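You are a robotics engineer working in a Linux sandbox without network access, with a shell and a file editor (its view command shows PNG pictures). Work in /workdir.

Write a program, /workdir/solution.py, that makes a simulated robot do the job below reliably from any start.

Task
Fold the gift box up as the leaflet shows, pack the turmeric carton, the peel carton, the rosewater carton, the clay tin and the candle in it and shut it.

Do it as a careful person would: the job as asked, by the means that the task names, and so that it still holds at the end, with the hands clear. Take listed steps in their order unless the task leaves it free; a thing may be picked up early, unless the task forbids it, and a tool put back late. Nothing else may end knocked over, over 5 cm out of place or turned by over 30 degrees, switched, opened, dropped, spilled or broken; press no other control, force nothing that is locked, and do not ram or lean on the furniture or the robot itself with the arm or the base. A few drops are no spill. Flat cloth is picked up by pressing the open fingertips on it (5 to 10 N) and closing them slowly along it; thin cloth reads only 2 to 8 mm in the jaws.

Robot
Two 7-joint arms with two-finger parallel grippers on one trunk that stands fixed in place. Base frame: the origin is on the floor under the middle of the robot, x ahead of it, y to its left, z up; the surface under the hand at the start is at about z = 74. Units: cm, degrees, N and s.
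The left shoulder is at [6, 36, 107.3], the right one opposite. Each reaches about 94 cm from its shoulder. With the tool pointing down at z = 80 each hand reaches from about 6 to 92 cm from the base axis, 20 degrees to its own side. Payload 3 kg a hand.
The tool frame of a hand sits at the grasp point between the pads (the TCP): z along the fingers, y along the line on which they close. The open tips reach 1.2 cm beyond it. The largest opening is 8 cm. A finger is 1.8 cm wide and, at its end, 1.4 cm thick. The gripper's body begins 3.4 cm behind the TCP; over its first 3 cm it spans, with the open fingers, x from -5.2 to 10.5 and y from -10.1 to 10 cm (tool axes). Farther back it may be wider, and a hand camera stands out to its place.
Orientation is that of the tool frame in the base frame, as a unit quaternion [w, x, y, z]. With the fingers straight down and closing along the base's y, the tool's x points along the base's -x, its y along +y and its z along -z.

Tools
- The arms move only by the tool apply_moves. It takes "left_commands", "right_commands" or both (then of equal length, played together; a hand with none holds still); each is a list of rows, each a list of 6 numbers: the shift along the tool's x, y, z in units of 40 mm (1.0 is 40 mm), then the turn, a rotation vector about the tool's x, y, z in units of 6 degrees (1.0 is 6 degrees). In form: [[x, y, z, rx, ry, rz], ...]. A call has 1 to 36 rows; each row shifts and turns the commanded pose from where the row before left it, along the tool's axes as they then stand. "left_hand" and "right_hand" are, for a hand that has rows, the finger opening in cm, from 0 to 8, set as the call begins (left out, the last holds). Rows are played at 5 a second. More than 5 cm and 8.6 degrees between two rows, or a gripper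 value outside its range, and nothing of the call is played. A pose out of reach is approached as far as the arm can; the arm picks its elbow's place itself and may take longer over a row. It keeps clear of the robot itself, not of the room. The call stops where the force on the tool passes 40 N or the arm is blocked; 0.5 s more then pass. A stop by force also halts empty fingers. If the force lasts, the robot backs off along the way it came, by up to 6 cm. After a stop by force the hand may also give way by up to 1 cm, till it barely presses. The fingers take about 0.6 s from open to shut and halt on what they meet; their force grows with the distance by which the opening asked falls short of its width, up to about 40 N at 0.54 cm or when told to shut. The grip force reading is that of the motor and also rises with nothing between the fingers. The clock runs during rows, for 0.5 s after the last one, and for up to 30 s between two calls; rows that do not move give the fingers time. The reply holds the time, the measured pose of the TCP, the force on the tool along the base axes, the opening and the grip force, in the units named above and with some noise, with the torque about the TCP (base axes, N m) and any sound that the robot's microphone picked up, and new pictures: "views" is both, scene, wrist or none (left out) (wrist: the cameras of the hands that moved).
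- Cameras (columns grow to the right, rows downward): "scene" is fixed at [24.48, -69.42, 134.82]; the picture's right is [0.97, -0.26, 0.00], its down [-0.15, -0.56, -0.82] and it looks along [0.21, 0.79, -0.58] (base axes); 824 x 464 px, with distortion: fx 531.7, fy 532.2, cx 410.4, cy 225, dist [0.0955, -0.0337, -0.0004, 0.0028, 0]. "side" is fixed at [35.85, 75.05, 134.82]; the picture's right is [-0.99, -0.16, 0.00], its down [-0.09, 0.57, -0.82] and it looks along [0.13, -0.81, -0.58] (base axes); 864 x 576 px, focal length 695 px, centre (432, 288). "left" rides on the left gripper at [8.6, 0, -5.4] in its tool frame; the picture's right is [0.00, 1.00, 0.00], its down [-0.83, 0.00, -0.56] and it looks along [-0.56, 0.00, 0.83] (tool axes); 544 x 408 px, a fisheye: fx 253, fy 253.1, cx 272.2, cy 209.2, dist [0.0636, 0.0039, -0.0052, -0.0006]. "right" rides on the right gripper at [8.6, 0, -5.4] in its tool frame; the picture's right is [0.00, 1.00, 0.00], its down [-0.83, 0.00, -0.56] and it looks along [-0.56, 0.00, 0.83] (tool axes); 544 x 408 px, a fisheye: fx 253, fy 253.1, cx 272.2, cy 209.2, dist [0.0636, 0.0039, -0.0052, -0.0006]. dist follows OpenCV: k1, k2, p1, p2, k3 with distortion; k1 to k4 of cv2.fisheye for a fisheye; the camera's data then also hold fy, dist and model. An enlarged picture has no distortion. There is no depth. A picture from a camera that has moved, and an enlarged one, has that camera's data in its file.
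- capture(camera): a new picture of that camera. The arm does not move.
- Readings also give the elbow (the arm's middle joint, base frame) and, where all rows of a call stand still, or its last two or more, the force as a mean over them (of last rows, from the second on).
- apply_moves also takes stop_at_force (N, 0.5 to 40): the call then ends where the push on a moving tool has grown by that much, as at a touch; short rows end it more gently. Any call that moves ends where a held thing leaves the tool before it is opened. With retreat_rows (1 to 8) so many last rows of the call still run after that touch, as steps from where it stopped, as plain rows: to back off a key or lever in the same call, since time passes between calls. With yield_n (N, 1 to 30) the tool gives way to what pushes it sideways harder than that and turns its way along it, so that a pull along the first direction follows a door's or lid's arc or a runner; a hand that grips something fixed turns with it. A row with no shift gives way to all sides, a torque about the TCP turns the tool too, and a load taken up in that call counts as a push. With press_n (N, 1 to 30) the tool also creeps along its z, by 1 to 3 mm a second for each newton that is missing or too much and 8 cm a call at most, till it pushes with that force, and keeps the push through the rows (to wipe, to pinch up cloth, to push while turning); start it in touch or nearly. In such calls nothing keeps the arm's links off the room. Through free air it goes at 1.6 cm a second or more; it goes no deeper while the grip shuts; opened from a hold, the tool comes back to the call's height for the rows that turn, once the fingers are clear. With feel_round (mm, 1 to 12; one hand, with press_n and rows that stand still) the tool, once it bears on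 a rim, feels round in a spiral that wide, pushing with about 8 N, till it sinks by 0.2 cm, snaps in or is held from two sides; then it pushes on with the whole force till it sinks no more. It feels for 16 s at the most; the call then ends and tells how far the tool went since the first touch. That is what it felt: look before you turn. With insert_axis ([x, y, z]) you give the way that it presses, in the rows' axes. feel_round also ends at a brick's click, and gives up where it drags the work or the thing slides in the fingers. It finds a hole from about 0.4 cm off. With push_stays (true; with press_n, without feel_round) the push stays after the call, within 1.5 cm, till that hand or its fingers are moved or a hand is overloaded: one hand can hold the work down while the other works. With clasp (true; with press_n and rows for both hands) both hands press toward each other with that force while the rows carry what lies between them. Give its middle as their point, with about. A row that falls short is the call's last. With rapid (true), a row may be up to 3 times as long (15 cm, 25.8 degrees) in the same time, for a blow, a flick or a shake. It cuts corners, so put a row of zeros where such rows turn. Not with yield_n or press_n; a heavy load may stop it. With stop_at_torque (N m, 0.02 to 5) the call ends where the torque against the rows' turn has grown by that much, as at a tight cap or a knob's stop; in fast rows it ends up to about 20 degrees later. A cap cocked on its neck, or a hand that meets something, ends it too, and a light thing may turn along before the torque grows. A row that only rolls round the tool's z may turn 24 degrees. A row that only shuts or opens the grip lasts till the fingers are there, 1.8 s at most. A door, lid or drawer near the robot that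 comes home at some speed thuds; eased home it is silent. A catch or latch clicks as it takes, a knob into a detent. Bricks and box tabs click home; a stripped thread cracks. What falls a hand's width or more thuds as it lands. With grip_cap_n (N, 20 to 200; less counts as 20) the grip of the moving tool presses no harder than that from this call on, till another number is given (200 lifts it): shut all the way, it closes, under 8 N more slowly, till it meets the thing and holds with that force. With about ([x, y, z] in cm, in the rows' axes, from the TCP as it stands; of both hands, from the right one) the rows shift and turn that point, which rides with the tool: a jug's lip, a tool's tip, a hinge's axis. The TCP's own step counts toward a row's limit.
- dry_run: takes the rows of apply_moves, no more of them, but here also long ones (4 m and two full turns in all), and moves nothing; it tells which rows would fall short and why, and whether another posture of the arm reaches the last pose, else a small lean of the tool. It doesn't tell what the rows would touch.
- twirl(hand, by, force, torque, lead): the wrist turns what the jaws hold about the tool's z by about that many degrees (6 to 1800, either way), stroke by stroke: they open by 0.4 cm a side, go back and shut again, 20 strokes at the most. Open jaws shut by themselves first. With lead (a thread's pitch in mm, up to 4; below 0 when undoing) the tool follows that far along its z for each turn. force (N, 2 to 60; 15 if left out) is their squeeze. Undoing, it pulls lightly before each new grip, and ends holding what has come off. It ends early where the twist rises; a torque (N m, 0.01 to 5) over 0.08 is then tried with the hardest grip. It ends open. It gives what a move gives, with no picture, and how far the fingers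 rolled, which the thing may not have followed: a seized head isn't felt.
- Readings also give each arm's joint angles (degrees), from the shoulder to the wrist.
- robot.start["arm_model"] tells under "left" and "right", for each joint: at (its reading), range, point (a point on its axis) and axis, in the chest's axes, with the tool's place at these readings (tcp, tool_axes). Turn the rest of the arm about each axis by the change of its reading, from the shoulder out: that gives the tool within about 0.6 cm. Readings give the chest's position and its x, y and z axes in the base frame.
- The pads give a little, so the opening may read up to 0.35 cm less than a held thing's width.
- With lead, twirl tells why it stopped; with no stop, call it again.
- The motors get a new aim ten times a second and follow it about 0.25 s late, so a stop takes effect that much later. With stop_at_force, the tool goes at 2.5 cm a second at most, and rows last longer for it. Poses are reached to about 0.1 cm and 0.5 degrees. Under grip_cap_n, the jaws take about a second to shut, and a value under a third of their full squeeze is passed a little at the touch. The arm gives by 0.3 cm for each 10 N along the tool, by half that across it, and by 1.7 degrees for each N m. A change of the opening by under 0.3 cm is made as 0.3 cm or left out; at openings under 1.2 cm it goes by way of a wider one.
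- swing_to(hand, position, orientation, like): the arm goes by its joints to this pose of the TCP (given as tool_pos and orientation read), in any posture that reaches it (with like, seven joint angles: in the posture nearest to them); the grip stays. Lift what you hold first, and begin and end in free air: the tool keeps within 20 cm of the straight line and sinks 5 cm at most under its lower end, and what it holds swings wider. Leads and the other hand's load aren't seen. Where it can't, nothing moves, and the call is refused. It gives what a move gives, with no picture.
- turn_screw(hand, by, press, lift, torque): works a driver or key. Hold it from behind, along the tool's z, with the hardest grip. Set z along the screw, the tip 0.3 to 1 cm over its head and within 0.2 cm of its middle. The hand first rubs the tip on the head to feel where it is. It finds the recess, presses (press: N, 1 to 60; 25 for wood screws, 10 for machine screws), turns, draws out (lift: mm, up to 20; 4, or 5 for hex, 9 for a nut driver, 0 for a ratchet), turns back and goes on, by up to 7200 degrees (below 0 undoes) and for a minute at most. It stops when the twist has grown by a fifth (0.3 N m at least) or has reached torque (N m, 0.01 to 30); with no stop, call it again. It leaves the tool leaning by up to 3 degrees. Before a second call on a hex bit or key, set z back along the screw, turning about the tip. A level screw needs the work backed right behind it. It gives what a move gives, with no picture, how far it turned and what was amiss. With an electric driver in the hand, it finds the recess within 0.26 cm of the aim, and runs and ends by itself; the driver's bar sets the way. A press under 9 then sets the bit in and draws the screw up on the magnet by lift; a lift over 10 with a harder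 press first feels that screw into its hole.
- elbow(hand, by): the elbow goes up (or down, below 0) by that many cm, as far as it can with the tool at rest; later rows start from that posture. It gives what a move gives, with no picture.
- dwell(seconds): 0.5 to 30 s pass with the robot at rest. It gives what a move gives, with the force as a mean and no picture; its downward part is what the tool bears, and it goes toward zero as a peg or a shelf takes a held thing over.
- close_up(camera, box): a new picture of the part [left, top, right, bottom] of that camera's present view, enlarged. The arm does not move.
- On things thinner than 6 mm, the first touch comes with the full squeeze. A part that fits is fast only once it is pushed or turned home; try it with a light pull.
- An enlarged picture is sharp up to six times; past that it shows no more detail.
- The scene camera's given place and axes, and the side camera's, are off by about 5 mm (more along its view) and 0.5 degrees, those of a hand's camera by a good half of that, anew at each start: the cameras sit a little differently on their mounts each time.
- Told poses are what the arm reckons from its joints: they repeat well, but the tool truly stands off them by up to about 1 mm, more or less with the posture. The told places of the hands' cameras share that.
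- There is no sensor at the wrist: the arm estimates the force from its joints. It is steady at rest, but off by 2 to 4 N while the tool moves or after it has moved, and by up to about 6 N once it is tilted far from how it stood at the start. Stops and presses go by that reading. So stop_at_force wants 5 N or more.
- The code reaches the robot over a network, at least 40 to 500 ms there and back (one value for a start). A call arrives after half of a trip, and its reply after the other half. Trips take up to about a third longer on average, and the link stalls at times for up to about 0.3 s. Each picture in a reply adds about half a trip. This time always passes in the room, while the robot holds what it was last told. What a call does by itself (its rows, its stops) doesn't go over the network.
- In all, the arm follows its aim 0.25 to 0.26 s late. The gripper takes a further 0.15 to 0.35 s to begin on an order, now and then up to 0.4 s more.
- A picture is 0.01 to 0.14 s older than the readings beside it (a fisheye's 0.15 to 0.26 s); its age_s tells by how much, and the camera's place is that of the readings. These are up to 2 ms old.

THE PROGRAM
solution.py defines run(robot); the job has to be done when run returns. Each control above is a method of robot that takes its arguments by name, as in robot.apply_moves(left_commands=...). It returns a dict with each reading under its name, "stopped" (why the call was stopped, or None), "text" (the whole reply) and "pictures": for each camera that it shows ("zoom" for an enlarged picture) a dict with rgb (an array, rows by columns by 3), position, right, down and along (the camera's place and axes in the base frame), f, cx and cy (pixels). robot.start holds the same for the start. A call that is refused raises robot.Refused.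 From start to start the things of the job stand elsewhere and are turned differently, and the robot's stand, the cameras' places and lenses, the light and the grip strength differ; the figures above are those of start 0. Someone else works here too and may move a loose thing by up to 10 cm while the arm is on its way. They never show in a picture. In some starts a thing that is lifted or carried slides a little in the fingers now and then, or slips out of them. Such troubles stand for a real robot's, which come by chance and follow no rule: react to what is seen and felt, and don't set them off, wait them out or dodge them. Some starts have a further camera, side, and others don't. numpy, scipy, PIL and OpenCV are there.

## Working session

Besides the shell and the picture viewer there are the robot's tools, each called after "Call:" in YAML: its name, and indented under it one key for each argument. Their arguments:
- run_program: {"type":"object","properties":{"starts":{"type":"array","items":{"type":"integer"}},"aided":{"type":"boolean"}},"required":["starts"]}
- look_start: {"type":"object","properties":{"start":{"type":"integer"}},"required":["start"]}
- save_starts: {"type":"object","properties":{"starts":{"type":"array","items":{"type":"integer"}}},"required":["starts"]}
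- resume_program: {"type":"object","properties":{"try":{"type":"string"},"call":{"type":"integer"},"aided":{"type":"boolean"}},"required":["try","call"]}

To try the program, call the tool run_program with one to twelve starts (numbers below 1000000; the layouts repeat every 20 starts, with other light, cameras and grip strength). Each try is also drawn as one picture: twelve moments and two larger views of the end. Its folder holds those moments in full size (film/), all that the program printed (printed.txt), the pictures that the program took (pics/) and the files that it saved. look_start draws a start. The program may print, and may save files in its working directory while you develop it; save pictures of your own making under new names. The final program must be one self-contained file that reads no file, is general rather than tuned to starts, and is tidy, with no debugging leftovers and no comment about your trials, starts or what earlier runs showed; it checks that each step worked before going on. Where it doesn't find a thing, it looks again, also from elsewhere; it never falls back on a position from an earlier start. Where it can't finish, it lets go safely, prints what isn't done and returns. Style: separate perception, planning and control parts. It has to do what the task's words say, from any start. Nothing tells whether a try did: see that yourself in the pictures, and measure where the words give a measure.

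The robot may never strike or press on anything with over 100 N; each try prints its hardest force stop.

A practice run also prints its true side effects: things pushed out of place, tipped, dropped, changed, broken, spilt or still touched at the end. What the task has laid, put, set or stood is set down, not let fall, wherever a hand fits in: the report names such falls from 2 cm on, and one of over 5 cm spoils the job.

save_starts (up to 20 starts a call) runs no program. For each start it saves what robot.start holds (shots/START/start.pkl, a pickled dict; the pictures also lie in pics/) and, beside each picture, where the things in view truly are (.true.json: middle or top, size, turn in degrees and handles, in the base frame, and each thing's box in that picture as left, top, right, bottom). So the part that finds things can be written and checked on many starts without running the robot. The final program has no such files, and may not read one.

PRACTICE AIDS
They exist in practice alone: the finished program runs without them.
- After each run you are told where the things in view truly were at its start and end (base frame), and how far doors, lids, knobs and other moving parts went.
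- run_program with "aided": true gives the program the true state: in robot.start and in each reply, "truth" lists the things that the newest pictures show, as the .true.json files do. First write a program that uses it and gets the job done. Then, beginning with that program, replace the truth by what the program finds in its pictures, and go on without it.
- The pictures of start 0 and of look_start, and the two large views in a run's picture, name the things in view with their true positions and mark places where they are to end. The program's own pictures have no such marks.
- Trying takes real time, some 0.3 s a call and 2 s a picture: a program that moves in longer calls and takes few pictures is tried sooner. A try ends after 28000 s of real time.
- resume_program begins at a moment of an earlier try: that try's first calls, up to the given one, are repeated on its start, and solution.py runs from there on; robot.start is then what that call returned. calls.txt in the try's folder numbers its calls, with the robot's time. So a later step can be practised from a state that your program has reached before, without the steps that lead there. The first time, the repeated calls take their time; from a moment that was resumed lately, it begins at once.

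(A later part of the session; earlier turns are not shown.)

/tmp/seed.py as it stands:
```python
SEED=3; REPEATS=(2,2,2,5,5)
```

```bash
cd /workdir && cat src/b_see.py
```

```text
# ===================================================================== perception


def white_balanced(rgb):
    """Take the camera's colour cast out, with the blue table as the reference."""
    red, green, blue = np.moveaxis(cv2.blur(rgb, (5, 5)), 2, 0)
    table = (blue > 1.12 * red) & (green > 1.03 * red) & (blue > 1.03 * green) & (blue > 40)
    if table.mean() < 0.03:
        return rgb
    gain = np.array([0.71, 0.85, 1.0]) / np.median(rgb[table], 0)
    return rgb * np.clip(gain / gain[1], 0.8, 1.25).astype(np.float32)


class View:
    """A picture of a hand camera, with what is known of the camera's place."""

    def __init__(self, hand, picture, mount_error):
        self.hand = hand
        self.told_position = np.array(picture["position"], float)
        self.told_axes = np.array([picture["right"], picture["down"], picture["along"]], float)
        self.focal = np.array([picture["f"], picture["fy"]])
        self.centre = np.array([picture["cx"], picture["cy"]])
        self.distortion = [*picture["dist"][::-1], 1]
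        self.mount(mount_error)
        rgb = white_balanced(picture["rgb"].astype(np.float32))
        self.yellow = (rgb[..., 0] + rgb[..., 1]) / 2 - rgb[..., 2]
        self.hsv = cv2.cvtColor(cv2.GaussianBlur(rgb, (0, 0), 0.7) / 255, cv2.COLOR_RGB2HSV)
        self.card = self.colour((34.5, 58), (0.5, 1))
        self.table = self.colour((185, 235), (0.17, 0.7))

    def colour(self, hues, saturations):
        hue, saturation, value = np.moveaxis(self.hsv, 2, 0)
        return (((hue - hues[0]) % 360 <= hues[1] - hues[0]) & (value > 0.07)
                & (saturation >= saturations[0]) & (saturation <= saturations[1]))

    def mount(self, error):
        """Take in the camera's shift and turn on its mount, in its own axes."""
        self.position = self.told_position + error[:3] @ self.told_axes
        self.axes = cv2.Rodrigues(np.radians(error[3:]))[0] @ self.told_axes

    def project(self, points):
        ray = (points - self.position) @ self.axes.T
        radius = np.hypot(ray[..., 0], ray[..., 1]) + 1e-9
        angle = np.arctan2(radius, ray[..., 2])
        bent = angle * np.polyval(self.distortion, np.minimum(angle, 1.4) ** 2)
        return self.centre + self.focal * ray[..., :2] * (bent / radius)[..., None]

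    def ground(self, pixel, z):
        """Where the ray of a pixel meets the height z, or None if it runs too flat."""
        offset = (pixel - self.centre) / self.focal
        bent = angle = np.linalg.norm(offset) + 1e-9
        for _ in range(5):
            angle = bent / np.polyval(self.distortion, angle**2)
        ray = np.array([*(offset / bent * math.sin(angle)), math.cos(angle)]) @ self.axes
        return self.position + ray * (z - self.position[2]) / ray[2] if ray[2] < -0.3 else None

    @staticmethod
    def sample(layer, pixels):
        """Values of a picture-sized array at pixels, zero outside of it."""
        values = ndimage.map_coordinates(layer.astype(np.float32), pixels.reshape(-1, 2).T[::-1], order=1)
        return values.reshape(pixels.shape[:-1])


class Blank:
    """Jointed model of the box. A state maps x, y, heading and each crease to its value."""

    CREASES = [panel[0] for panel in PANELS[1:]]

    def __init__(self, spacing=0.45, face_spacing=1.6):
        points, tangents, self.rings, self.spans = [], [], [], {}
        for name, _, _, _, outline in PANELS:
            first, corners = len(points), np.array(outline, np.float32)
            ring, along = [], []
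            for a, b in zip(corners, np.roll(corners, -1, 0)):
                count = max(1, round(np.linalg.norm(b - a) / spacing))
                ring += [a] + [a + (b - a) * (k + 0.5) / count for k in range(count)]
                along += [(0, 0)] + [unit(b - a)] * count
            for z in (0, CARD):
                self.rings.append(np.arange(len(ring)) + len(points))
                points += [(*p, z) for p in ring]
                tangents += [(*t, 0) for t in along]
            us, vs = (np.arange(low + face_spacing / 2, high, face_spacing)
                      for low, high in zip(corners.min(0), corners.max(0)))
            face = [(u, v, CARD / 2) for u in us for v in vs
                    if cv2.pointPolygonTest(corners, (float(u), float(v)), False) > 0]
            points += face
            tangents += [(0, 0, 0)] * len(face)
            self.spans[name] = slice(first, len(points))
        self.flat, self.tangents = np.array(points, float), np.array(tangents, float)
        self.on_edge = self.tangents.any(1)
        self.on_face = self.flat[:, 2] == CARD / 2

    @classmethod
    def flat_state(cls, frame):
        return {"x": frame.x, "y": frame.y, "heading": frame.heading, **dict.fromkeys(cls.CREASES, 0.0)}

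    def points(self, state, flat=None):
        """The model's points in the base frame."""
        flat = self.flat if flat is None else flat
        result = np.empty_like(flat)
        placed = {"floor": (turn(UP, state["heading"]), np.array([state["x"], state["y"], TABLE_Z]))}
        for name, parent, crease, outward, _ in PANELS[1:]:
            R, shift = placed[parent]
            fold, pivot = turn((outward[1], -outward[0], 0), state[name]), np.array([*crease, CARD / 2])
            placed[name] = R @ fold, shift + R @ (pivot - fold @ pivot)
        for name, (R, shift) in placed.items():
            result[self.spans[name]] = flat[self.spans[name]] @ R.T + shift
        return result

    def cover(self, view, pixels, scale=1):
        """Mask of where the model stands in a view."""
        mask = np.zeros(np.array(view.card.shape) * scale, np.uint8)
        fixed = np.round(((pixels + 0.5) * scale - 0.5) * 16).astype(np.int32)
        for low, high in zip(self.rings[::2], self.rings[1::2]):
            rim = np.stack([fixed[low], fixed[high], np.roll(fixed[high], 1, 0), np.roll(fixed[low], 1, 0)], 1)
            for quad in rim:
                cv2.fillConvexPoly(mask, quad, 1, shift=4)
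            cv2.fillPoly(mask, [fixed[high]], 1, shift=4)
        return mask

    def outline(self, view, state):
        """Model points on the silhouette: their numbers, pixels and outward normals."""
        pixels = view.project(self.points(state))
        along = view.project(self.points(state, self.flat + 0.1 * self.tangents)) - pixels
        length = np.linalg.norm(along, axis=1)
        normals = along[:, ::-1] * (1, -1) / np.maximum(length, 1e-9)[:, None]
        mask = self.cover(view, pixels, 3)

        def covered(reaches):
            rays = pixels[:, None] + normals[:, None] * reaches[:, None]
            return view.sample(mask, (rays + 0.5) * 3 - 0.5).max(1) > 0.5

        ahead, behind = covered(np.array([0.6, 2, 3.5])), covered(np.array([-0.6, -2, -3.5]))
        normals[ahead] *= -1
        inside = np.all((pixels > 3) & (pixels < np.array(view.card.shape[::-1]) - 4), 1)
        keep = np.flatnonzero((ahead != behind) & inside & self.on_edge & (length > 0.08))
        return keep, pixels[keep], normals[keep]

    def misfit(self, views, state):
        """Share of the silhouette that the pictures contradict."""
        wrong, seen = 0, 1
        for view in views:
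            mask = self.cover(view, view.project(self.points(state)))
            stray, _ = ndimage.label(view.card & (cv2.dilate(mask, np.ones((3, 3))) == 0))
            at_box, at_table = (stray[cv2.dilate(area, np.ones((5, 5))) > 0] for area in (mask, np.uint8(view.table)))
            wrong += np.sum(np.isin(stray, np.intersect1d(at_box, at_table)) & (stray > 0))  # not the leaflet's print
            wrong += np.sum(view.table & (cv2.erode(mask, np.ones((5, 5))) > 0))
            seen += np.sum(view.card & (mask > 0))
        return wrong / seen if seen > 500 else np.inf

    def likely_places(self, views, state, xs, ys, headings, count):
        """The states, among these places of the box, that cover most card and least table."""
        shape = self.points({**state, "x": 0, "y": 0, "heading": 0})[self.on_face][::3]
        shifts = np.array([(x, y, 0) for x in xs for y in ys], float)
        found = []
        for heading in headings:
            points = shape @ turn(UP, heading).T + shifts[:, None]
            score = sum(view.sample(view.card * 1.0 - view.table, view.project(points)).sum(1) for view in views)
            x, y, _ = shifts[score.argmax()]
            found.append((score.max(), {**state, "x": x, "y": y, "heading": heading}))
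        return [place for _, place in sorted(found, key=lambda entry: -entry[0])[:count]]


def find_edges(view, pixels, normals, reach):
    """How far along each normal the card gives way to the table (nan where it doesn't)."""
    steps = np.arange(-reach - 3, reach + 3.1, 0.5)
    rays = pixels[:, None] + normals[:, None] * steps[:, None]
    yellow, card, table = (view.sample(layer, rays) for layer in (view.yellow, view.card, view.table))
    middle = (yellow[:, :-12] + yellow[:, 12:]) / 2
    before, after = yellow[:, 6:-6], yellow[:, 7:-5]
    crossing = (before >= middle) & (after < middle) & (card[:, :-12] > 0.6) & (table[:, 12:] > 0.6)
    place = steps[6:-6] + 0.5 * (before - middle) / np.maximum(before - after, 1e-6)
    place = np.where(crossing, place, np.inf)
    nearest = np.take_along_axis(place, np.abs(place).argmin(1)[:, None], 1)[:, 0]
    return np.where(np.isfinite(nearest), nearest, np.nan)


class Fitter:
    """Fits the box, and if asked the cameras' mounts, to its silhouettes on the table."""

    MOUNT_SPREAD = np.array([0.3, 0.3, 0.3, 0.35, 0.35, 0.35])
    PIXEL_SPREAD = 1.5

    def __init__(self):
        self.blank = Blank()
        self.mounts = {hand: np.zeros(6) for hand in HAND.values()}

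    def fit(self, views, state, spread, reaches=(14, 8, 4, 3, 2), calibrate=False):
        """Refine the values of a state that spread names, each known to about that much."""
        names = list(spread)
        hands = list(self.mounts) if calibrate else []
        start = np.concatenate([[state[name] for name in names]] + [np.zeros(6) for _ in hands])
        trust = 1.0 / np.concatenate([list(spread.values())] + [self.MOUNT_SPREAD for _ in hands]) ** 2

        def adopt(values):
            for k, hand in enumerate(hands):
                self.mounts[hand] = values[len(names) + 6 * k:][:6]
            for view in views:
                view.mount(self.mounts[view.hand])
            return {**state, **dict(zip(names, values))}

        def errors(values, matches):
            points = self.blank.points(adopt(values))
            return np.concatenate([((view.project(points[numbers]) - edges) * normals).sum(1)
                                   for view, numbers, edges, normals in matches])

        values = start
        for reach in reaches:
            matches = []
            for view in views:
                numbers, pixels, normals = self.blank.outline(view, adopt(values))
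                gap = find_edges(view, pixels, normals, reach)
                found = np.isfinite(gap)
                matches.append((view, numbers[found], (pixels + normals * gap[:, None])[found], normals[found]))
            error = errors(values, matches)
            slope = np.column_stack([(errors(values + 0.01 * e, matches) - error) / 0.01
                                     for e in np.eye(len(values))])
            step = np.zeros(len(values))
            for _ in range(4):
                weight = 1 / (1 + ((error + slope @ step) / (0.3 * reach)) ** 2) / self.PIXEL_SPREAD**2
                step = -np.linalg.solve(slope.T @ (slope * weight[:, None]) + np.diag(trust),
                                        slope.T @ (error * weight) + (values - start) * trust)
            values = values + step
        return adopt(values)


def thing_corners(thing, frame):
    """Points on a thing's foot and then on its top, whose convex hull is the thing."""
    if thing.round:
        face = [(cos(a), sin(a)) for a in range(0, 360, 15)] + [(cos(a) / 2, sin(a) / 2) for a in range(0, 360, 60)]
    else:
        face = [(a, b) for a in (-1, -0.5, 0, 0.5, 1) for b in (-1, 0, 1)]
    return frame.world([(a * thing.length / 2, b * thing.width / 2, z) for z in (0, thing.height) for a, b in face])


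def thing_middle(thing, frame):
    return frame.world((0, 0, thing.height / 2))


class Patch:
    """A patch of a thing's colour in a view, kept as how far it extends in each direction."""

    DIRECTIONS = np.array([(cos(a), sin(a)) for a in range(0, 360, 15)]).T
    FINGERS_ROW = 270

    def __init__(self, view, thing, pixels, middle, size):
        self.view, self.thing, self.middle, self.size = view, thing, middle, size
        self.ray = unit(middle - view.position)
        self.extent = (pixels @ self.DIRECTIONS).max(0)
        self.above_fingers = pixels[:, 1].mean() < self.FINGERS_ROW

    @classmethod
    def find(cls, view, thing, base=TABLE_Z, least=0.15, most=3.0):
        """The patches whose area lies within these shares of the thing's, were it flat at the height base."""
        mask = view.colour(thing.hue, thing.saturation).astype(np.uint8)
        if thing.white:
            mask |= view.colour((34, 60), (0, 0.42))  # lit by the yellow card around it
        for operation in (cv2.MORPH_OPEN, cv2.MORPH_CLOSE):
            mask = cv2.morphologyEx(mask, operation, np.ones((3, 3)))
        count, labels, stats, centres = cv2.connectedComponentsWithStats(mask)
        for label in range(1, count):
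            area = stats[label, cv2.CC_STAT_AREA]
            middle = view.ground(centres[label], base + 0.7 * thing.height) if area > 60 else None
            if middle is None or not (20 < middle[0] < 78 and abs(middle[1]) < 52):
                continue
            expected = cv2.contourArea(cv2.convexHull(
                view.project(thing_corners(thing, Frame(*middle[:2], 0, base))).astype(np.float32)))
            blob = (labels == label).astype(np.uint8)
            around = cv2.dilate(blob, np.ones((13, 13))) > cv2.dilate(blob, np.ones((7, 7)))
            if not least < area / expected < most or np.mean((view.table | view.card)[around]) < 0.4:
                continue
            if thing.white:
                value = view.hsv[..., 2]
                blob &= value > 0.72 * np.percentile(value[blob > 0], 85)
            yield cls(view, thing, np.argwhere(blob)[:, ::-1], middle, math.sqrt(expected))

    def errors(self, frame):
        """By how many pixels the thing, at a frame, reaches past the patch in each direction."""
        points = thing_corners(self.thing, frame)
        past = self.view.project(points) @ self.DIRECTIONS - self.extent
        if not self.thing.white:
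            return past.max(0)
        outward = frame.local(points) / (self.thing.width / 2, self.thing.width / 2, self.thing.height / 2) - UP
        lit = np.maximum(outward[:, :2] @ frame.R[2, :2], outward[:, 2] * frame.R[2, 2]) > 0.45
        return np.minimum(past.max(0), 0) + np.maximum(past[lit].max(0), 0)  # in shade it takes the ground's colour


def locate_thing(view, thing, base=TABLE_Z):
    """Frame of a thing that lies flat and unhidden at the height base, or None if the view doesn't show it so."""
    found = []
    for patch in Patch.find(view, thing, base, 0.4, 1.8):
        def errors(place):
            error = patch.errors(Frame(*place, base))
            return error - np.clip(error.mean(), -0.5, 2)  # blurred edges shrink the patch all round

        fit = min((least_squares(errors, [*patch.middle[:2], heading], loss="soft_l1", x_scale=[1, 1, 20], max_nfev=15)
                   for heading in ([0] if thing.round else [0, 60, 120])), key=lambda result: result.cost)
        misfit = np.abs(fit.fun).mean() / patch.size
        if misfit < 0.05:
            found.append((misfit, Frame(*fit.x, base)))
    return min(found, key=lambda entry: entry[0])[1] if found else None


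def patches_near(views, thing, point, reach):
    """Of each view, the patch of the thing's colour whose ray passes nearest to a point, if within reach."""
    def miss(patch):
        return np.linalg.norm(np.cross(point - patch.middle, patch.ray))

    found = [min(Patch.find(view, thing), key=miss, default=None) for view in views]
    return [patch for patch in found if patch and miss(patch) < reach]


def lenient_errors(patches, frame):
    """A thing's errors against patches, with little weight on parts that may be hidden."""
    error = np.array([patch.errors(frame) for patch in patches])
    error -= np.clip(np.minimum(error, 3.5).mean(1, keepdims=True), -0.5, 2)
    limit = np.where(error > 0, 2, 8)
    return np.ravel(limit * np.arctan(error / limit))


def explains(patches, frame):
    DEBUG[:] = np.abs(lenient_errors(patches, frame)).reshape(len(patches), -1).mean(1)
    return np.median(np.abs(lenient_errors(patches, frame)).reshape(len(patches), -1).mean(1)) < 1.6
DEBUG=[]


def fit_thing(patches):
    """Frame of a thing in any pose from its patches in several views, or None if none explains them."""
    thing = patches[0].thing
    middle = least_squares(lambda point: np.ravel([np.cross(point - patch.middle, patch.ray) for patch in patches]),
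                           patches[0].middle, loss="soft_l1").x

    def frame(values):
        x, y, z = values[:3] - Frame(0, 0, 0, 0, *values[4:]).R[:, 2] * thing.height / 2
        return Frame(x, y, values[3], z, *values[4:])

    def errors(values):
        return lenient_errors(patches, frame(values))

    tips = [(0, 0)] + [(tip * cos(a), tip * sin(a)) for tip in (30, 60, 90) for a in range(0, 360, 30)]
    headings = [0] if thing.round else range(0, 180, 30)
    starts = sorted((np.array([*middle, heading, *tip]) for heading in headings for tip in tips),
                    key=lambda values: np.abs(errors(values)).sum())
    fit = min((least_squares(errors, start, loss="soft_l1", x_scale=[1, 1, 1, 20, 20, 20], max_nfev=20)
               for start in starts[:15]), key=lambda result: result.cost)
    return frame(fit.x) if explains(patches, frame(fit.x)) else None


def refine_thing(patches, place):
    """Shift and turn a thing's frame onto its patches; None if that doesn't explain them."""
    def frame(change):
        return Frame(*np.add((place.x, place.y, place.heading), change), place.origin[2], *place.tip)

    fit = least_squares(lambda change: np.append(lenient_errors(patches, frame(change)), change / (1, 1, 10)),
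                        np.zeros(3), loss="soft_l1", x_scale=[1, 1, 20], max_nfev=30)
    return frame(fit.x) if explains(patches, frame(fit.x)) else None


class Eyes:
    """What the hand cameras have shown of the box, the things and the table."""

    GRID = np.stack([*np.meshgrid(np.arange(18.0, 90), np.arange(-55.0, 56), indexing="ij"),
                     np.full((72, 111), TABLE_Z)], -1)
    PLACE_SPREAD = {"x": 2, "y": 2, "heading": 5}
    GOOD_FIT, POOR_FIT = 0.02, 0.08

    def __init__(self, robot):
        self.robot = robot
        self.fitter = Fitter()
        self.blank = self.fitter.blank
        self.state = None
        self.things = {}
        self.bare = np.zeros(self.GRID.shape[:2], bool)
        self.stand = np.zeros((0, 3))

    @property
    def box(self):
        return Frame(self.state["x"], self.state["y"], self.state["heading"])

    def view(self, s):
        hand = HAND[s]
        return View(hand, self.robot.capture(camera=hand)["pictures"][hand], self.fitter.mounts[hand])

    def best_fit(self, views, states, spread):
        fits = [self.fitter.fit(views, state, spread) for state in states]
        return min(((self.blank.misfit(views, state), state) for state in fits), key=lambda entry: entry[0])

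    def find_blank(self, views):
        """Find the flat blank anywhere on the table and calibrate the cameras on it; tells whether it did."""
        places = self.blank.likely_places(views[:2], Blank.flat_state(Frame(0, 0, 0)), np.arange(26, 70, 2),
                                          np.arange(-30, 31, 2), np.arange(-180, 180, 8), 8)
        _, state = self.best_fit(views[:2], places, self.PLACE_SPREAD)
        state = self.fitter.fit(views, state, self.PLACE_SPREAD, (8, 4, 3, 2, 2, 2), calibrate=True)
        self.state = state if self.blank.misfit(views, state) < self.GOOD_FIT else None
        return self.state is not None

    def expect(self, frame):
        """Take note that the box, with what is in it, has been moved to a frame."""
        for thing, place in self.things.items():
            if self.in_box(place.origin):
                x, y, z = frame.world(self.box.local(place.origin))
                self.things[thing] = Frame(x, y, place.heading + frame.heading - self.box.heading, z, *place.tip)
        self.state.update(x=frame.x, y=frame.y, heading=frame.heading)

    def loose_creases(self):
        """The creases that have been folded, each with how far it may have crept."""
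        return {name: 4 for name in Blank.CREASES if abs(self.state[name]) > 5}

    def follow_box(self, views, shapes=({},)):
        """Update the box. Shapes lists likely angles of the creases that may have changed, best first."""
        spread = {**self.PLACE_SPREAD, **self.loose_creases(), **{name: 25 for shape in shapes for name in shape}}
        states = [{**self.state, **shape} for shape in shapes]
        misfit, state = self.best_fit(views, states[:1], spread)
        if misfit > self.GOOD_FIT / 5:
            misfit, state = self.best_fit(views, [state] + states[1:], spread)
        if misfit > self.GOOD_FIT:
            near = np.arange(-13, 13.1, 1.3)
            places = [place for old in states for place in self.blank.likely_places(
                views, old, old["x"] + near, old["y"] + near, old["heading"] + np.arange(-42, 43, 6), 2)]
            misfit, state = self.best_fit(views, [state] + places, spread)
        if misfit > self.POOR_FIT:
            raise Failed("the box does not look as it should")
        self.expect(Frame(state["x"], state["y"], state["heading"]))
        self.state = state

    def box_stayed(self, view):
        """Whether a close view shows the box where it is thought to be."""
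        state = self.fitter.fit([view], self.state, {"x": 1, "y": 1, "heading": 2, **self.loose_creases()}, (12, 6, 3))
        seen = Frame(state["x"], state["y"], state["heading"])
        shift, twist = self.box.offset(seen)
        return self.blank.misfit([view], state) < self.POOR_FIT and shift < 0.6 and twist < 2

    def in_box(self, point):
        return np.all(np.abs(self.box.local(point)[:2]) < (HALF_U, HALF_V))

    def sighting(self, views, thing):
        """A thing's place from the nearest of the views that show it, or None."""
        found = []
        for view in views:
            place = locate_thing(view, thing)
            if place and self.in_box(place.origin):
                place = locate_thing(view, thing, TABLE_Z + CARD)
            if place:
                found.append((np.linalg.norm(place.origin - view.position), place))
        return min(found, key=lambda entry: entry[0])[1] if found else None

    def find_thing(self, views, thing):
        """Update a thing's place; tells whether the views showed it."""
        place = self.sighting(views, thing)
        if place:
            self.things[thing] = place
        return place is not None

    def confirm_thing(self, views, thing):
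        """Update a thing that lies nearly as thought, though partly hidden; tells whether the views showed it so."""
        last = self.things[thing]
        patches = patches_near(views, thing, thing_middle(thing, last), 2.5)
        place = refine_thing(patches, last) if patches else None
        if place is None or last.offset(place)[0] > 1.5 or last.offset(place)[1] > 20:
            return False
        self.things[thing] = place
        return True

    def glimpses(self, views, thing):
        """Spots that show something of a thing's colour and size, the nearest to its last place first."""
        spots = [patch.middle for view in views for patch in Patch.find(view, thing)
                 if patch.above_fingers or not thing.white]
        spots.sort(key=lambda spot: np.linalg.norm(spot - self.things[thing].origin))
        return [spot for k, spot in enumerate(spots) if all(np.linalg.norm(spot - other) > 4 for other in spots[:k])]

    def measure_thing(self, views, thing, spot):
        """Update a thing near a spot, however it lies; tells whether the views showed it."""
        patches = patches_near(views, thing, spot, 4)
        place = fit_thing(patches) if len(patches) >= 3 else None
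        if place is None:
            return False
        x, y, z = thing_middle(thing, place)
        base = TABLE_Z + CARD * self.in_box(place.origin)
        lies_flat = math.hypot(*place.tip) < 35 and z < base + thing.height / 2 + 0.4
        self.things[thing] = Frame(x, y, place.heading, base) if lies_flat else place
        return True

    def follow_things(self, views):
        """Take note of things that have been pushed about on the table."""
        for thing, last in self.things.items():
            place = self.sighting(views, thing)
            if place and 2 < last.offset(place)[0] < 14 and not self.in_box(place.origin):
                self.things[thing] = place

    def map_table(self, views):
        """Note where the table is bare, and take what stands at its far end for a leaning board."""
        for view in views:
            self.bare |= view.sample(view.table, view.project(self.GRID)) > 0.5
        loose = np.vstack([self.blank.points(self.state)] + [thing_corners(*entry) for entry in self.things.items()])
        top = ndimage.binary_closing(self.bare | (self.distances(loose) < 1.2), iterations=2, border_value=1)
        taken = ~top & (self.GRID[..., 0] > 64)
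        height = 1.55 * ndimage.distance_transform_edt(taken)
        self.stand = (self.GRID + height[..., None] * UP)[taken & (height < 28)]

    @classmethod
    def distances(cls, points):
        """For each cell of the grid, how far it lies from the nearest of these points, seen from above."""
        free = np.ones(cls.GRID.shape[:2], bool)
        cells = np.clip(np.round(points[:, :2] - cls.GRID[0, 0, :2]).astype(int), 0, np.array(free.shape) - 1)
        free[cells[:, 0], cells[:, 1]] = False
        return ndimage.distance_transform_edt(free)

    def obstacles(self, without=None):
        """Points on everything known to stand on the table."""
        points = [self.stand] + [thing_corners(*entry) for entry in self.things.items() if entry[0] != without]
        if self.state:
            box = self.blank.points(self.state)
            points.append(box[box[:, 2] > TABLE_Z + 0.5][::2])
        return np.vstack(points)
```

```bash
cd /workdir && cat src/c_plan.py; sed -n 318,335p src/e_job.py
```

```text
# ======================================================================= planning
# A pose is a pair of TCP position and orientation matrix; a path is a list of poses.

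BASE = Frame(0, 0, 0)
FOLDING_PLACE = Frame(40.7, -1.5, -6)  # both hands reach all round the flat blank
LID_PLACE = Frame(35, -1, -6)  # the far end of the lid is within reach
CLOSING_PLACE = Frame(45, 2, -18)  # the left hand can brace while the right one shuts
ELBOWS_OUT = 65  # keeps the forearms apart while both hands work on the box
CRAMPED = 33.5  # nearer than this to its shoulder, a hand reaches the table only if it leans
GRIP_HEIGHT = 0.65  # of the fingertips above a thing's foot, so that the palm clears the walls
MOST_TILT = 28  # of a hand that takes a thing, so that its camera clears the table

# How to take a thing: the thing's width between its faces and as it lies, and the hand's room.
Grip = namedtuple("Grip", "pose width span opening room")


def shifted(pose, shift):
    return pose[0] + shift, pose[1]


def backed_off(pose, distance):
    return shifted(pose, -distance * pose[1][:, 2])


def turned(pose, about, axis, deg):
    R = turn(axis, deg)
    return about + R @ (pose[0] - about), R @ pose[1]


def between(a, b, step):
    """Evenly spaced points from a (left out) to b."""
    a, b = np.array(a, float), np.array(b, float)
    return list(np.linspace(a, b, max(1, math.ceil(np.linalg.norm(b - a) / step)) + 1)[1:])


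def hand_boxes(opening):
    """The hand as boxes (x, y, z from and to) in the tool frame."""
    half = opening / 2
    return np.array([
        [-1.9, 1.9, -10.1, 10.1, -8, -3.4], [-4.2, 4.2, -10.1, 10.1, -15, -8], [-5, 5, -5, 5, -30, -15],
        [-5.2, -1.9, -1.6, 1.6, -8.2, -4.6], [7.6, 11, -1.3, 1.3, -8.4, -5], [2, 8, -0.5, 0.5, -9.8, -6.8],
        [-0.9, 0.9, half, half + 1.4, -0.6, 1.2], [-0.9, 0.9, -half - 1.4, -half, -0.6, 1.2],
        [-1.1, 1.1, half, half + 2.6, -3.4, -0.6], [-1.1, 1.1, -half - 2.6, -half, -3.4, -0.6]])


def clearance(pose, boxes, points):
    """Least distance between boxes that ride on the tool and points; below zero where a point lies inside."""
    local = (points - pose[0]) @ pose[1]
    gaps = np.maximum(boxes[:, ::2] - local[:, None], local[:, None] - boxes[:, 1::2])
    return (np.linalg.norm(np.maximum(gaps, 0), axis=2) + np.minimum(gaps.max(2), 0)).min(initial=100)


def lowest_point(pose, boxes):
    heights = boxes.reshape(-1, 3, 2) * pose[1][2][:, None]
    return pose[0][2] + heights.min(2).sum(1).min()


def raised(pose, obstacles, least=0):
    """A pose lifted by at least so much, and till the open hand stands clear."""
    poses = [shifted(pose, (least + more) * UP) for more in range(0, 13, 2)]
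    return next((pose for pose in poses if clearance(pose, hand_boxes(8), obstacles) > 0.8), poses[-1])


def wrist_heading(s, R):
    """Where the hand's camera stands: 0 toward the robot, 90 outward, 180 away from it."""
    x = Rotation.align_vectors([-UP], [R[:, 2]])[0].apply(R[:, 0])
    return wrap(math.degrees(math.atan2(s * x[1], -x[0])) - 90) + 90


def camera_side(s, heading):
    return np.array([-cos(heading), s * sin(heading), 0])


def blend(s, first, last, share):
    """Orientation between two others, turning the way that the wrist can."""
    heading = wrist_heading(s, first) * (1 - share) + wrist_heading(s, last) * share
    fingers = first[:, 2] * (1 - share) + last[:, 2] * share
    return Rotation.align_vectors([unit(fingers)], [-UP])[0].as_matrix() @ axes(-UP, camera_side(s, heading))


def route(s, start, goal, boxes, obstacles, lowest=9):
    """Path that goes up, across at the least height that clears the obstacles, and down."""
    twist = abs(wrist_heading(s, start[1]) - wrist_heading(s, goal[1]))
    count = max(1, math.ceil(twist / 8), math.ceil(np.linalg.norm(goal[0][:2] - start[0][:2]) / 4))
    shares = np.linspace(0, 1, count + 1)
    orientations = [start[1]] + [blend(s, start[1], goal[1], share) for share in shares[1:-1]] + [goal[1]]
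    for height in np.arange(lowest, 30, 2.5):
        ends = [np.array([*pose[0][:2], max(pose[0][2], TABLE_Z + height)]) for pose in (start, goal)]
        across = [(ends[0] + (ends[1] - ends[0]) * share, R) for share, R in zip(shares, orientations)]
        if all(clearance(pose, boxes, obstacles) > 1.0 for pose in across):
            break
    return across + [goal]


def posture(swivel, heading):
    """Rough joint angles of an arm whose elbow is swung outward by an angle, for a heading of its wrist."""
    if swivel == 0:
        return [22, -10, 0, 147, 0, 45, 20 - heading]
    return [-80, swivel, 105, 148, -swivel, 20 + 0.65 * swivel, 18 + 0.9 * swivel - heading]


def viewpoint(s, x, y, height, heading=90, tilt=0):
    """Pose from which a hand's camera looks down and toward the fingers' side."""
    camera = camera_side(s, heading)
    return BASE.tool((x, y, height), lean(camera, tilt), np.cross(camera, UP), camera, (0, 0, 0))


def box_viewpoint(box, s, u=4):
    x, y, _ = box.world((u, 0, 0))
    return viewpoint(s, x, y + s * 16, 23, tilt=12)


def close_viewpoints(s, spot, obstacles):
    """Poses from which a hand's camera sees a spot from three sides and from straight above."""
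    poses = []
    for heading, past in ((0, 0), (75, 0), (75, 7), (150, 0)):
        x, y, _ = spot - past * camera_side(s, heading)
        x = max(x, 30, 6 + math.sqrt(max(0, (CRAMPED + 1) ** 2 - (s * y - 36) ** 2)))
        poses.append(raised(viewpoint(s, min(x, 66), y, 12, heading), obstacles))
    return poses


# ---- moving the blank and the things


def blank_way(box, goal, most=180, gain=1.0):
    """Frames that take the flat blank toward a goal, turning it about its middle by at most so much."""
    middle, twist = np.array([6.0, 0, 0]), wrap(goal.heading - box.heading)
    shift = goal.world(middle) - box.world(middle) - (2 * U if abs(twist) > most else 0)
    twist = np.clip(twist, -most, most)
    shares = np.linspace(0, gain, math.ceil(max(abs(twist) / 6, np.linalg.norm(shift) / 2)) + 2)
    return [Frame(*(box.world(middle) + shift * share - turn(UP, box.heading + twist * share) @ middle)[:2],
                  box.heading + twist * share) for share in shares]


def drag_paths(way, depth=0.1):
    """The shut fingers of both hands press on the blank, 26 cm apart, and take it along a way."""
    heading = way[0].heading + wrap(way[-1].heading - way[0].heading) / 2
    spots = {s: (4.5 - 2 * cos(heading) + math.copysign(13, s * sin(heading)), 0, CARD - depth) for s in HAND}
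    return {s: [BASE.tool(BASE.local(frame.world(spots[s])), lean(s * V, 12), U, s * V) for frame in way] for s in HAND}


def drag_standby(s, pose):
    """Above a pose of the drag and toward the hand's own side, as far as its shoulder leaves room."""
    x, y, _ = pose[0]
    return shifted(pose, 7 * UP + s * V * max(0, min(x - 27, 20) - s * y))


def work_area(blank, box):
    """Points of the table that the blank and the hands will need."""
    def patch(frame, us, vs):
        return frame.world([(u, v, 0) for u in np.arange(*us) for v in np.arange(*vs)])

    swept = [frame.world(blank.flat) for frame in blank_way(box, FOLDING_PLACE)]
    return np.vstack(swept + [patch(FOLDING_PLACE, (-20, 32), (-15, 15.5)), patch(LID_PLACE, (-9, 34), (-13, 13.5)),
                              patch(CLOSING_PLACE, (-9, 6), (-10, 10.5)), patch(CLOSING_PLACE, (6, 28), (-16, 16.5))])


def side_of(place):
    return 1 if place.y > 0 else -1


def shoulder_distance(x, y):
    return np.hypot(x - 6, np.abs(y) - 36)


def cramp(pose):
    """By how much a pose brings the wrist too near to its shoulder."""
    return max(0, CRAMPED + 1 - shoulder_distance(*backed_off(pose, 21)[0][:2]))


def grip_poses(thing, place, closing, tilt=0):
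    """Poses that close the fingers on a thing along a level direction, with the camera on either side."""
    along, middle = np.cross(closing, UP), BASE.local(thing_middle(thing, place))
    spot = (0, 0, 1.2 + GRIP_HEIGHT - thing.height / 2)
    return [BASE.tool(middle, lean(along, tilt), closing, way * along, spot) for way in (1, -1)]


def closing_ways(thing, place, any_way):
    """Directions, not far from level, in which the fingers meet opposite faces of a thing."""
    along, across, normal = place.R.T
    ways = [across * cos(a) + along * sin(a) for a in range(0, 180, 15 if thing.round else 90 if any_way else 180)]
    return [way for way in ways + [normal] * any_way if abs(way[2]) < 0.6]


def levelling(place, pose):
    """The turn about the fingers' line that lays a held thing flattest, and how far from flat that leaves it."""
    closing, fingers = pose[1][:, 1], pose[1][:, 2]
    tilt = math.degrees(math.asin(np.cross(-UP, fingers) @ closing))
    options = [(math.degrees(math.acos(min(1, abs(turn(closing, deg)[2] @ place.R[:, 2])))), deg)
               for deg in [0, *np.linspace(-MOST_TILT - tilt, MOST_TILT - tilt, 15)]]
    return min(options, key=lambda option: option[0] + 0.1 * abs(option[1]))[::-1]


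def columns(obstacles, place):
    """The obstacles around a place, filled in downward: what a hand that comes from above has to clear."""
    near = obstacles[np.linalg.norm(obstacles[:, :2] - place.origin[:2], axis=1) < 20]
    below = np.vstack([near - drop * UP for drop in np.arange(0, 5, 1.2)])
    return below[below[:, 2] > TABLE_Z + 0.5]


def best_grip(s, thing, place, obstacles, parking=False, missed=()):
    """The roomiest way to take a thing, unlike the poses that have missed it.

    For packing, the upright hand closes across the thing's width. For parking it
    may take the thing by any two faces, and lean so that it can lay it flat.
    """
    corners, obstacles, rated = thing_corners(thing, place), columns(obstacles, place), []
    for way in closing_ways(thing, place, parking):
        closing = unit(way * (1, 1, 0))
        width, span = np.ptp(corners @ way), np.ptp(corners @ closing)
        for tilt in MOST_TILT * np.array([0, 0.5, -0.5, 1, -1]) if parking else [0]:
            for pose in grip_poses(thing, place, closing, tilt):
                twist = abs(wrist_heading(s, pose[1]) - 50)
                if twist > 125 or lowest_point(pose, hand_boxes(8)) < corners[:, 2].min() + 0.1:
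                    continue
                again = sum(np.linalg.norm(pose[0] - old[0]) < 1 and np.trace(pose[1].T @ old[1]) > 2.9 for old in missed)
                cost = (twist / 300 + 0.2 * abs(span - thing.width) + abs(tilt) / 100 + 0.15 * cramp(pose)
                        + abs(way[2]) + levelling(place, pose)[1] / 50 + again)
                for gap in (1.4, 0.8):
                    opening = min(span + gap, 8)
                    jaws = [-0.9, 0.9, -opening / 2, opening / 2, -3.4, 1.2]  # nothing else may get between them
                    room = clearance(pose, np.vstack([hand_boxes(opening), jaws]), obstacles)
                    rating = min(room, 1.5) + 3 * min(room - 0.2, 0) + 0.8 * gap - cost
                    rated.append((rating, Grip(pose, width, span, opening, room)))
    return max(rated, key=lambda entry: entry[0])[1]


def freeing_path(s, thing, place, obstacles):
    """Where the shut fingers press on a hemmed-in thing, and the shift that gives a grip most room."""
    half = np.array([thing.length, thing.width]) * (0.42 if thing.round else 0.5)
    body, near = np.array([[-half[0], half[0], -half[1], half[1], 0, thing.height]]), columns(obstacles, place)

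    def rating(shift):
        overlap = min(clearance((place.origin + shift * share, place.R), body, near) for share in (0.5, 1))
        room = best_grip(s, thing, place, obstacles - shift, True).room
        return min(room, 0.5) + 2 * min(overlap, 0) - 0.1 * np.linalg.norm(shift)

    shift = max((length * camera_side(s, a) for length in (1.2, 2.4) for a in range(0, 360, 30)), key=rating)
    corners = thing_corners(thing, place)
    top = corners[corners[:, 2] > corners[:, 2].max() - 0.6].mean(0) + 0.4 * unit(shift)
    poses = [viewpoint(s, *BASE.local(top + 1.2 * UP), heading) for heading in range(-30, 150, 15)]
    return max(poses, key=lambda pose: min(clearance(shifted(pose, shift * share), hand_boxes(0), near)
                                           for share in (0, 1))), shift


def landing(thing, place, pose, spot):
    """Where a hand that has taken a thing in a pose stands it, as flat as it can, on a spot of the table."""
    middle, closing, deg = thing_middle(thing, place), pose[1][:, 1], levelling(place, pose)[0]
    lowest = ((thing_corners(thing, place) - middle) @ turn(closing, deg)[2]).min()
    return shifted(turned(pose, middle, closing, deg), spot - middle - lowest * UP)


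def parking_place(eyes, thing, pose):
    """The nearest roomy spot of bare table outside the work area, on the thing's own side."""
    place, obstacles, x, y = eyes.things[thing], eyes.obstacles(thing), Eyes.GRID[..., 0], Eyes.GRID[..., 1]
    work = Eyes.distances(work_area(eyes.blank, eyes.box))
    edge = ndimage.distance_transform_edt(eyes.bare | (Eyes.distances(thing_corners(thing, place)) < 2.5))
    neighbour = Eyes.distances(np.vstack([thing_corners(*entry) for entry in eyes.things.items() if entry[0] != thing]))
    allowed = (x >= 28) & (x <= 64) & (shoulder_distance(x, y) > CRAMPED + 1) & (y * side_of(place) > -4)
    radius = thing.width / 2 if thing.round else math.hypot(thing.length, thing.width) / 2
    for room in (1, 0.8, 0.6):
        spots = Eyes.GRID[allowed & (work >= radius + 1.5 + room) & (edge >= 4.5 * room) & (neighbour >= 7.5 * room)]
        for spot in sorted(spots, key=lambda spot: np.linalg.norm(spot - place.origin)):
            there = landing(thing, place, pose, spot)
            if clearance(there, hand_boxes(8), obstacles) > room and not cramp(there):
                return Frame(*spot[:2], place.heading)
    raise Failed(f"there is no free place for the {thing.name}")


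def slot_of(box, thing):
    u, v, heading = thing.slot
    return Frame(*box.world((u, v, 0))[:2], box.heading + heading, TABLE_Z + CARD)


def slot_grip(s, box, thing):
    """The hand's pose at a thing's slot, with its camera away from the lid."""
    slot = slot_of(box, thing)
    return min(grip_poses(thing, slot, slot.R[:, 1]), key=lambda pose: abs(wrist_heading(s, pose[1]) - 45))


# ---- folding


def finger_press(box, s, u, v, depth):
    """One finger of the open hand, leaning outward, presses on the flat card."""
    return box.tool((u, v, CARD - depth), lean(s * V, 15) - U * sin(5.5), -U, s * V, (0.9, -5.35, 1.2))


def fist_press(box, s, u, v, depth):
    """The shut fingers press on the flat card."""
    return box.tool((u, v, CARD - depth), lean(s * V, 10), U, s * V)


class Flap:
    """A side or a wing: a panel that lies flat, with its crease along u, and is folded inward."""

    OPENING = 6.5

    def __init__(self, box, s, u, v, width):
        self.box, self.out, self.width = box, s * V, width
        self.crease = np.array([u, s * v, 0.0])

    def pad(self, reach, z, angle=0):
        """The pad of the outer finger at a distance from the crease."""
        tilt = math.degrees(0.33 / self.OPENING) + 8 * max(0, angle - 28) / 26
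        return self.box.tool(self.crease + self.out * reach + UP * z, lean(self.out, tilt), self.out, -U,
                             (0, self.OPENING / 2, 1.2))

    def bite(self, depth):
        """The pad on the table, aimed this far past the free edge."""
        return self.pad(self.width - depth, -0.05)

    def approach(self, depth):
        """Down to the table beside the free edge, and in against that edge."""
        down = [self.pad(self.width + 0.5, z) for z in (0.7, 0.3, 0.1)]
        return down + [self.bite(past) for past in np.linspace(-0.5, depth, 11)]

    def stroke(self, top, depth):
        """The pad drags the edge up by friction."""
        return [self.pad((self.width - depth + np.interp(a, [25, 55], [0, 0.2])) * cos(a),
                         (self.width - 0.25) * sin(a), a) for a in np.arange(2, top + 0.1, 2)]

    def release(self, top):
        """Level off the edge, so that it isn't dragged down again."""
        z, beside = (self.width - 0.25) * sin(top), self.width + 0.6
        spots = between(((self.width - 0.7) * cos(top), z), (beside, z), 0.5) + [(beside, z)] * 2
        return [self.pad(*spot) for spot in spots]

    def knuckle(self, reach, z):
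        """The inner face of the shut fingers at a distance from the crease."""
        return self.box.tool(self.crease + self.out * reach + UP * z, lean(self.out, 10), U, self.out, (-0.9, 0, 1.2))

    def pushed_to(self, angle):
        radius = self.width - 1.15
        return self.knuckle(radius * cos(angle) + 0.15 * sin(angle),
                            0.15 + radius * sin(angle) - 0.15 * cos(angle) + 0.3 * np.clip((angle - 150) / 30, 0, 1))

    def scoop(self):
        """Under the lifted edge and up to the upright."""
        return [self.knuckle(self.width * cos(a) + 0.15 * sin(a) - 0.25, max(0.6, self.width * sin(a) - 0.9))
                for a in np.arange(20, 75, 7)]


def ear_pose(box, s, end, angle, wall=84, height=2.5):
    """The fingers astride an ear (end -1: front, +1: back) of a side that stands at the angle wall."""
    rise, inward = s * V * cos(wall) + UP * sin(wall), -s * V * sin(wall) + UP * cos(wall)
    along, across = end * U * cos(angle) + inward * sin(angle), inward * cos(angle) - end * U * sin(angle)
    point = np.array([end * EAR_U, s * HALF_V, CARD / 2]) + rise * height + along * (4.5 if end < 0 else 4.1)
    return box.tool(point, -rise, across, -along)


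def side_grip(box, s, angle, height):
    """The fingers astride a side, near its back end."""
    rise, inward = s * V * cos(angle) + UP * sin(angle), -s * V * sin(angle) + UP * cos(angle)
    return box.tool(np.array([4.3, s * HALF_V, CARD / 2]) + rise * height, -rise * cos(20) - U * sin(20), inward, U)


def front_grip(box, s, height):
    """The fingers astride the finished front wall."""
    return box.tool((-7.1, s * 1.0, height), lean(s * V, 18), U, s * V)


class FrontWall:
    """Poses for rolling the front wall over the ears; x and z count from its crease."""

    OPENING = 4.2

    def __init__(self, box, s):
        self.box, self.s = box, s

    @staticmethod
    def along(angle):
        return np.array([-cos(angle), sin(angle)])

    def contact(self, wall, bend, tilt):
        """Where a leaning fingertip bears on the inner wall, which stands at bend to the front wall."""
        angle = wall + bend
        knee = 4.86 * self.along(wall) + 0.15 * self.along(angle - 90)
        if angle < 90 - tilt:
            return knee + 5.5 * self.along(angle) - 1.3 * self.along(90 - tilt)
        return knee + 4.2 * self.along(angle) + (0, np.interp(angle, [160, 180], [0, 0.35]))

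    def pose(self, x, z, tilt, along):
        return self.box.tool((x - HALF_U, self.s * 4.0, CARD / 2 + z), lean(-U, tilt), U, self.s * V, (0, along, 1.2))

    def pad(self, x, z):
        """The trailing pad of the open hand, as a ramp under the free edge."""
        return self.pose(x + 0.1, z, 24, -4)

    def lift(self, wall):
        return self.pad(*self.contact(wall, 0, 24))

    def push(self, x, z, opening=OPENING):
        """The back of the leading finger at a point."""
        return self.pose(x, z, 15, opening / 2 + 1.35)

    def roll(self, wall, bend, gap=0):
        return self.push(*(self.contact(wall, bend, 15) + gap * self.along(max(0, wall + bend - 90))))

    def clamp(self, z, opening, tilt=0):
        """The pad of the trailing finger on the wall's outside."""
        return self.pose(-0.15, z, tilt, -opening / 2)


class Lid:
    """Poses on the chain of back wall, lid and flap, whose creases stand at back, lid and flap degrees."""

    def __init__(self, box, s, v):
        self.box, self.s, self.v = box, s, s * v

    @staticmethod
    def along(angle):
        return np.array([cos(angle), sin(angle)])

    @staticmethod
    def outward(angle):
        return np.array([sin(angle), -cos(angle)])

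    def creases(self, back, lid):
        """Where the lid's and the flap's creases lie, as (u, z)."""
        first = np.array([HALF_U, CARD / 2]) + BACK_HEIGHT * self.along(back)
        return first, first + LID_LENGTH * self.along(back + lid)

    def rear_pad(self, point, tilt):
        """The tip of the open hand's far pad at (u, z), the wrist leaning toward the lid's side."""
        return self.box.tool((point[0], self.v, point[1]), lean(U, tilt), U, self.s * V, (0, 4, 1.2))

    def behind(self, edge, tilt, depth):
        """The far pad reaches this deep past an edge."""
        return self.rear_pad(edge - depth * np.array([sin(tilt), cos(tilt)]), tilt)

    def lift_by_flap(self, back, lid):
        angle = back + lid
        tilt = np.interp(angle, [10, 58, 85, 102], [16, 32, 25, 0])
        crease = self.creases(back, lid)[1] + 0.15 * self.outward(angle)
        if angle < 90 - tilt:
            return self.behind(crease + 3.92 * self.along(angle), tilt, np.interp(angle, [5, 58], [1.9, 1.1]))
        return self.rear_pad(crease + np.interp(angle, [58, 100], [2.8, 1.5]) * self.along(angle), tilt)

    def flap_grip(self, back, lid, flap, opening=0.0):
        """The fingers astride the flap; while they are open, the far pad bears on it."""
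        angle = back + lid + flap
        point = self.creases(back, lid)[1] + 1.5 * self.along(angle) - max(0, opening / 2 - 0.15) * self.outward(angle)
        down = lean(U, 90 - angle)
        return self.box.tool((point[0], self.v, point[1]), down * cos(15) - self.s * V * sin(15),
                             np.cross(down, V), self.s * V)

    def on_lid(self, back, lid, radius, tilt):
        angle = back + lid
        return self.rear_pad(self.creases(back, lid)[0] + radius * self.along(angle) + 0.15 * self.outward(angle), tilt)

    def swing(self, back, lid):
        """The far pad pushes the lid over from behind."""
        angle = back + lid
        tilt = np.interp(angle, [95, 125, 150], [22, 10, 0])
        if angle < 90 - tilt:
            return self.behind(self.creases(back, lid)[1] + 0.15 * self.outward(angle), tilt, 1.3)
        return self.on_lid(back, lid, np.interp(angle, [68, 100, 125], [12.48, 11.5, 9.5]), tilt)

    def tuck(self, back, angle, flap):
        """The far pad holds the lid at an angle to the table while the near one bends the flap in."""
        first, second = self.creases(back, angle - back)
        near = second + 2.3 * self.along(angle + flap) + 0.15 * self.outward(angle + flap)
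        face = first + 0.15 * self.outward(angle)
        depth = (near - face) @ self.outward(angle)
        far = face + ((near - face) @ self.along(angle) - math.sqrt(64 - depth**2)) * self.along(angle)
        return self.rear_pad(far, math.degrees(math.asin((near[1] - far[1]) / 8)))


def brace_pose(box, s, depth):
    """One finger, leaning well outward, presses on the top edge of a side."""
    return box.tool((-4.5, s * 8.3, 5.0 - depth), lean(s * V, 28) + U * sin(12), U * cos(5) - s * V * sin(5), s * V,
                    (-0.5, 4, 1.2))

        def fold():
            nonlocal top
            box, angle = eyes.box, eyes.state[crease]
            flap = Flap(box, s, u, v, width)
            self.spread_elbows()
            self.hold_down(-s, lambda depth: finger_press(box, -s, u - 0.8, -s * hold_v, depth), 8, 1.0)
            if angle < 18:
                self.lift_edge(s, flap)
            elif angle > 60:
                top = min(top + 10, 178)
            self.push_over(s, flap, angle, top, 6)
            eyes.state[crease] = 90

        def look():
            ears = [panel[0] for panel in PANELS if panel[1] == crease]  # the table bends them back
            self.look_at_box([{crease: angle, **dict.fromkeys(ears, -25 if angle > 80 else 0)}
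                              for angle in (91, 70, 45, 22, 0)], 0.5 * u + 2)
```

```bash
cd /workdir && ls; ls v | head -50; ls runs 2>/dev/null | tail -30; cat build.sh dv.sh; cat dev/seed.sh dev/exp_drop.py dev/rec.sh
```

```text
__pycache__
build.sh
dev
dv.sh
lg
log.sh
mk.sh
mont.py
pics
rect0.py
runs
shots
solution.py
src
src_056
src_058
src_061
src_068
start0
v
a.png
all.png
leaf.png
m.png
m1.png
m2.png
mis.png
o.png
rect.png
two.png
061_start12
061_start15
061_start18
062_start0
062_start1
062_start4
062_start5
062_start6
062_start7
063_start6
064_start10
064_start11
064_start13
064_start14
064_start8
064_start9
065_start11
066_start11
067_start11
068_start16
068_start19
068_start22
068_start23
068_start31
068_start37
069_start37
070_start37
071_start37
072_start37
073_start37
#!/bin/bash
# ./build.sh [extra files...]  -> solution.py
cd /workdir; cat src/a_head.py src/b_see.py src/c_plan.py src/d_arms.py src/e_job.py "$@" > solution.py; python3 -m py_compile solution.py
#!/bin/bash
# ./dv.sh [TRY FIRST_STEP] [LAST_STEP] [extra.py] -> solution.py with harness
cd /workdir
python3 - "$@" <<'PY'
import sys,pickle,zlib,base64
a=sys.argv[1:]; out=''
ex=[x for x in a if x.endswith('.py')]; a=[x for x in a if x not in ex]
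if len(a)>=2:
    c=pickle.load(open(f'runs/{a[0]}/ckpt.pkl','rb'))[int(a[1])]
    out+=f"RESUME={base64.b64encode(zlib.compress(pickle.dumps((int(a[1]),c)))).decode()!r}\n"; print('resume',a[0],'call',c['n']); a=a[2:]
if a: out+=f'STOP_AFTER={a[0]}\n'
for x in ex: out+=open(x).read()
open('/tmp/opt.py','w').write(out)
PY
./build.sh dev/harness.py /tmp/opt.py
#!/bin/bash
# dev/seed.sh TRY SEED REPEATS [LAST]
echo "SEED=$2; REPEATS=($3)" > /tmp/seed.py; cd /workdir; ./dv.sh $1 ${5:-9} ${4:-13} dev/exp_drop.py /tmp/seed.py
import random
_real_pack=Job.pack; _real_down=Job.set_down; DROP={}
def _dropping(job,s,goal,leeway=0.7):
    arms,eyes=job.arms,job.eyes
    if not (DROP and eyes.in_box(goal[0]) and leeway==.7): return _real_down(job,s,goal,leeway)
    rng=DROP.pop('rng'); g=eyes.box.local(goal[0]); k=rng.random()
    u=g[0]*rng.uniform(.3,1)+rng.uniform(-1,1); v=s*(8.15+rng.choice([-1,-1,1])*rng.uniform(.3,2.4)) if k<.65 else rng.uniform(-6.5,6.5)
    job.reach(s,(eyes.box.world((u,v,9.4)),turn(UP,rng.uniform(-25,25))@goal[1]),lowest=4.4)
    arms.move(s,[arms.aim[s]]*6,6.5,feeling=True)
    SPY.say(f'   DROP {arms.load.name} at {u:.1f} {v:.1f}'); DROPS.append(SPY.n)
    raise Failed('dropped on purpose')
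Job.set_down=_dropping; DROPS=[]
def _drop_pack(job,thing):
    rng=random.Random(SEED*10+THINGS.index(thing))
    for k in range(REPEATS[THINGS.index(thing)]):
        DROP['rng']=rng; job.set_by_hand.discard(thing); n=SPY.n
        _real_pack(job,thing); SPY.say('   RECOVERED',thing.name,'calls',SPY.n-n)
    DROP.clear(); _real_pack(job,thing)
Job.pack=_drop_pack
_oldlg=Job.let_go
def _quiet(self):
    SPY.say('   LETGO',repr(_sys.exc_info()[1])); _letgo(self)
Job.let_go=_quiet
#!/bin/bash
grep -E "^   (DROP|GRIP|MEASURE|CONFIRM .* False|LETGO|RECOV|NUDGE|FAILED|FLIP)|stopped in row.*(40|passed|blocked|body)|out of reach" /workdir/runs/$1/log.txt | grep -v "dropped on purpose" | sed 's/ carton//; s/clay tin/clay/; s/^   //; s/-0\.00/0/g; s/\([ (-]\)0\./\1./g; s/Failed//' | cut -c1-150 | uniq -c | sed 's/^ *1 //'
```

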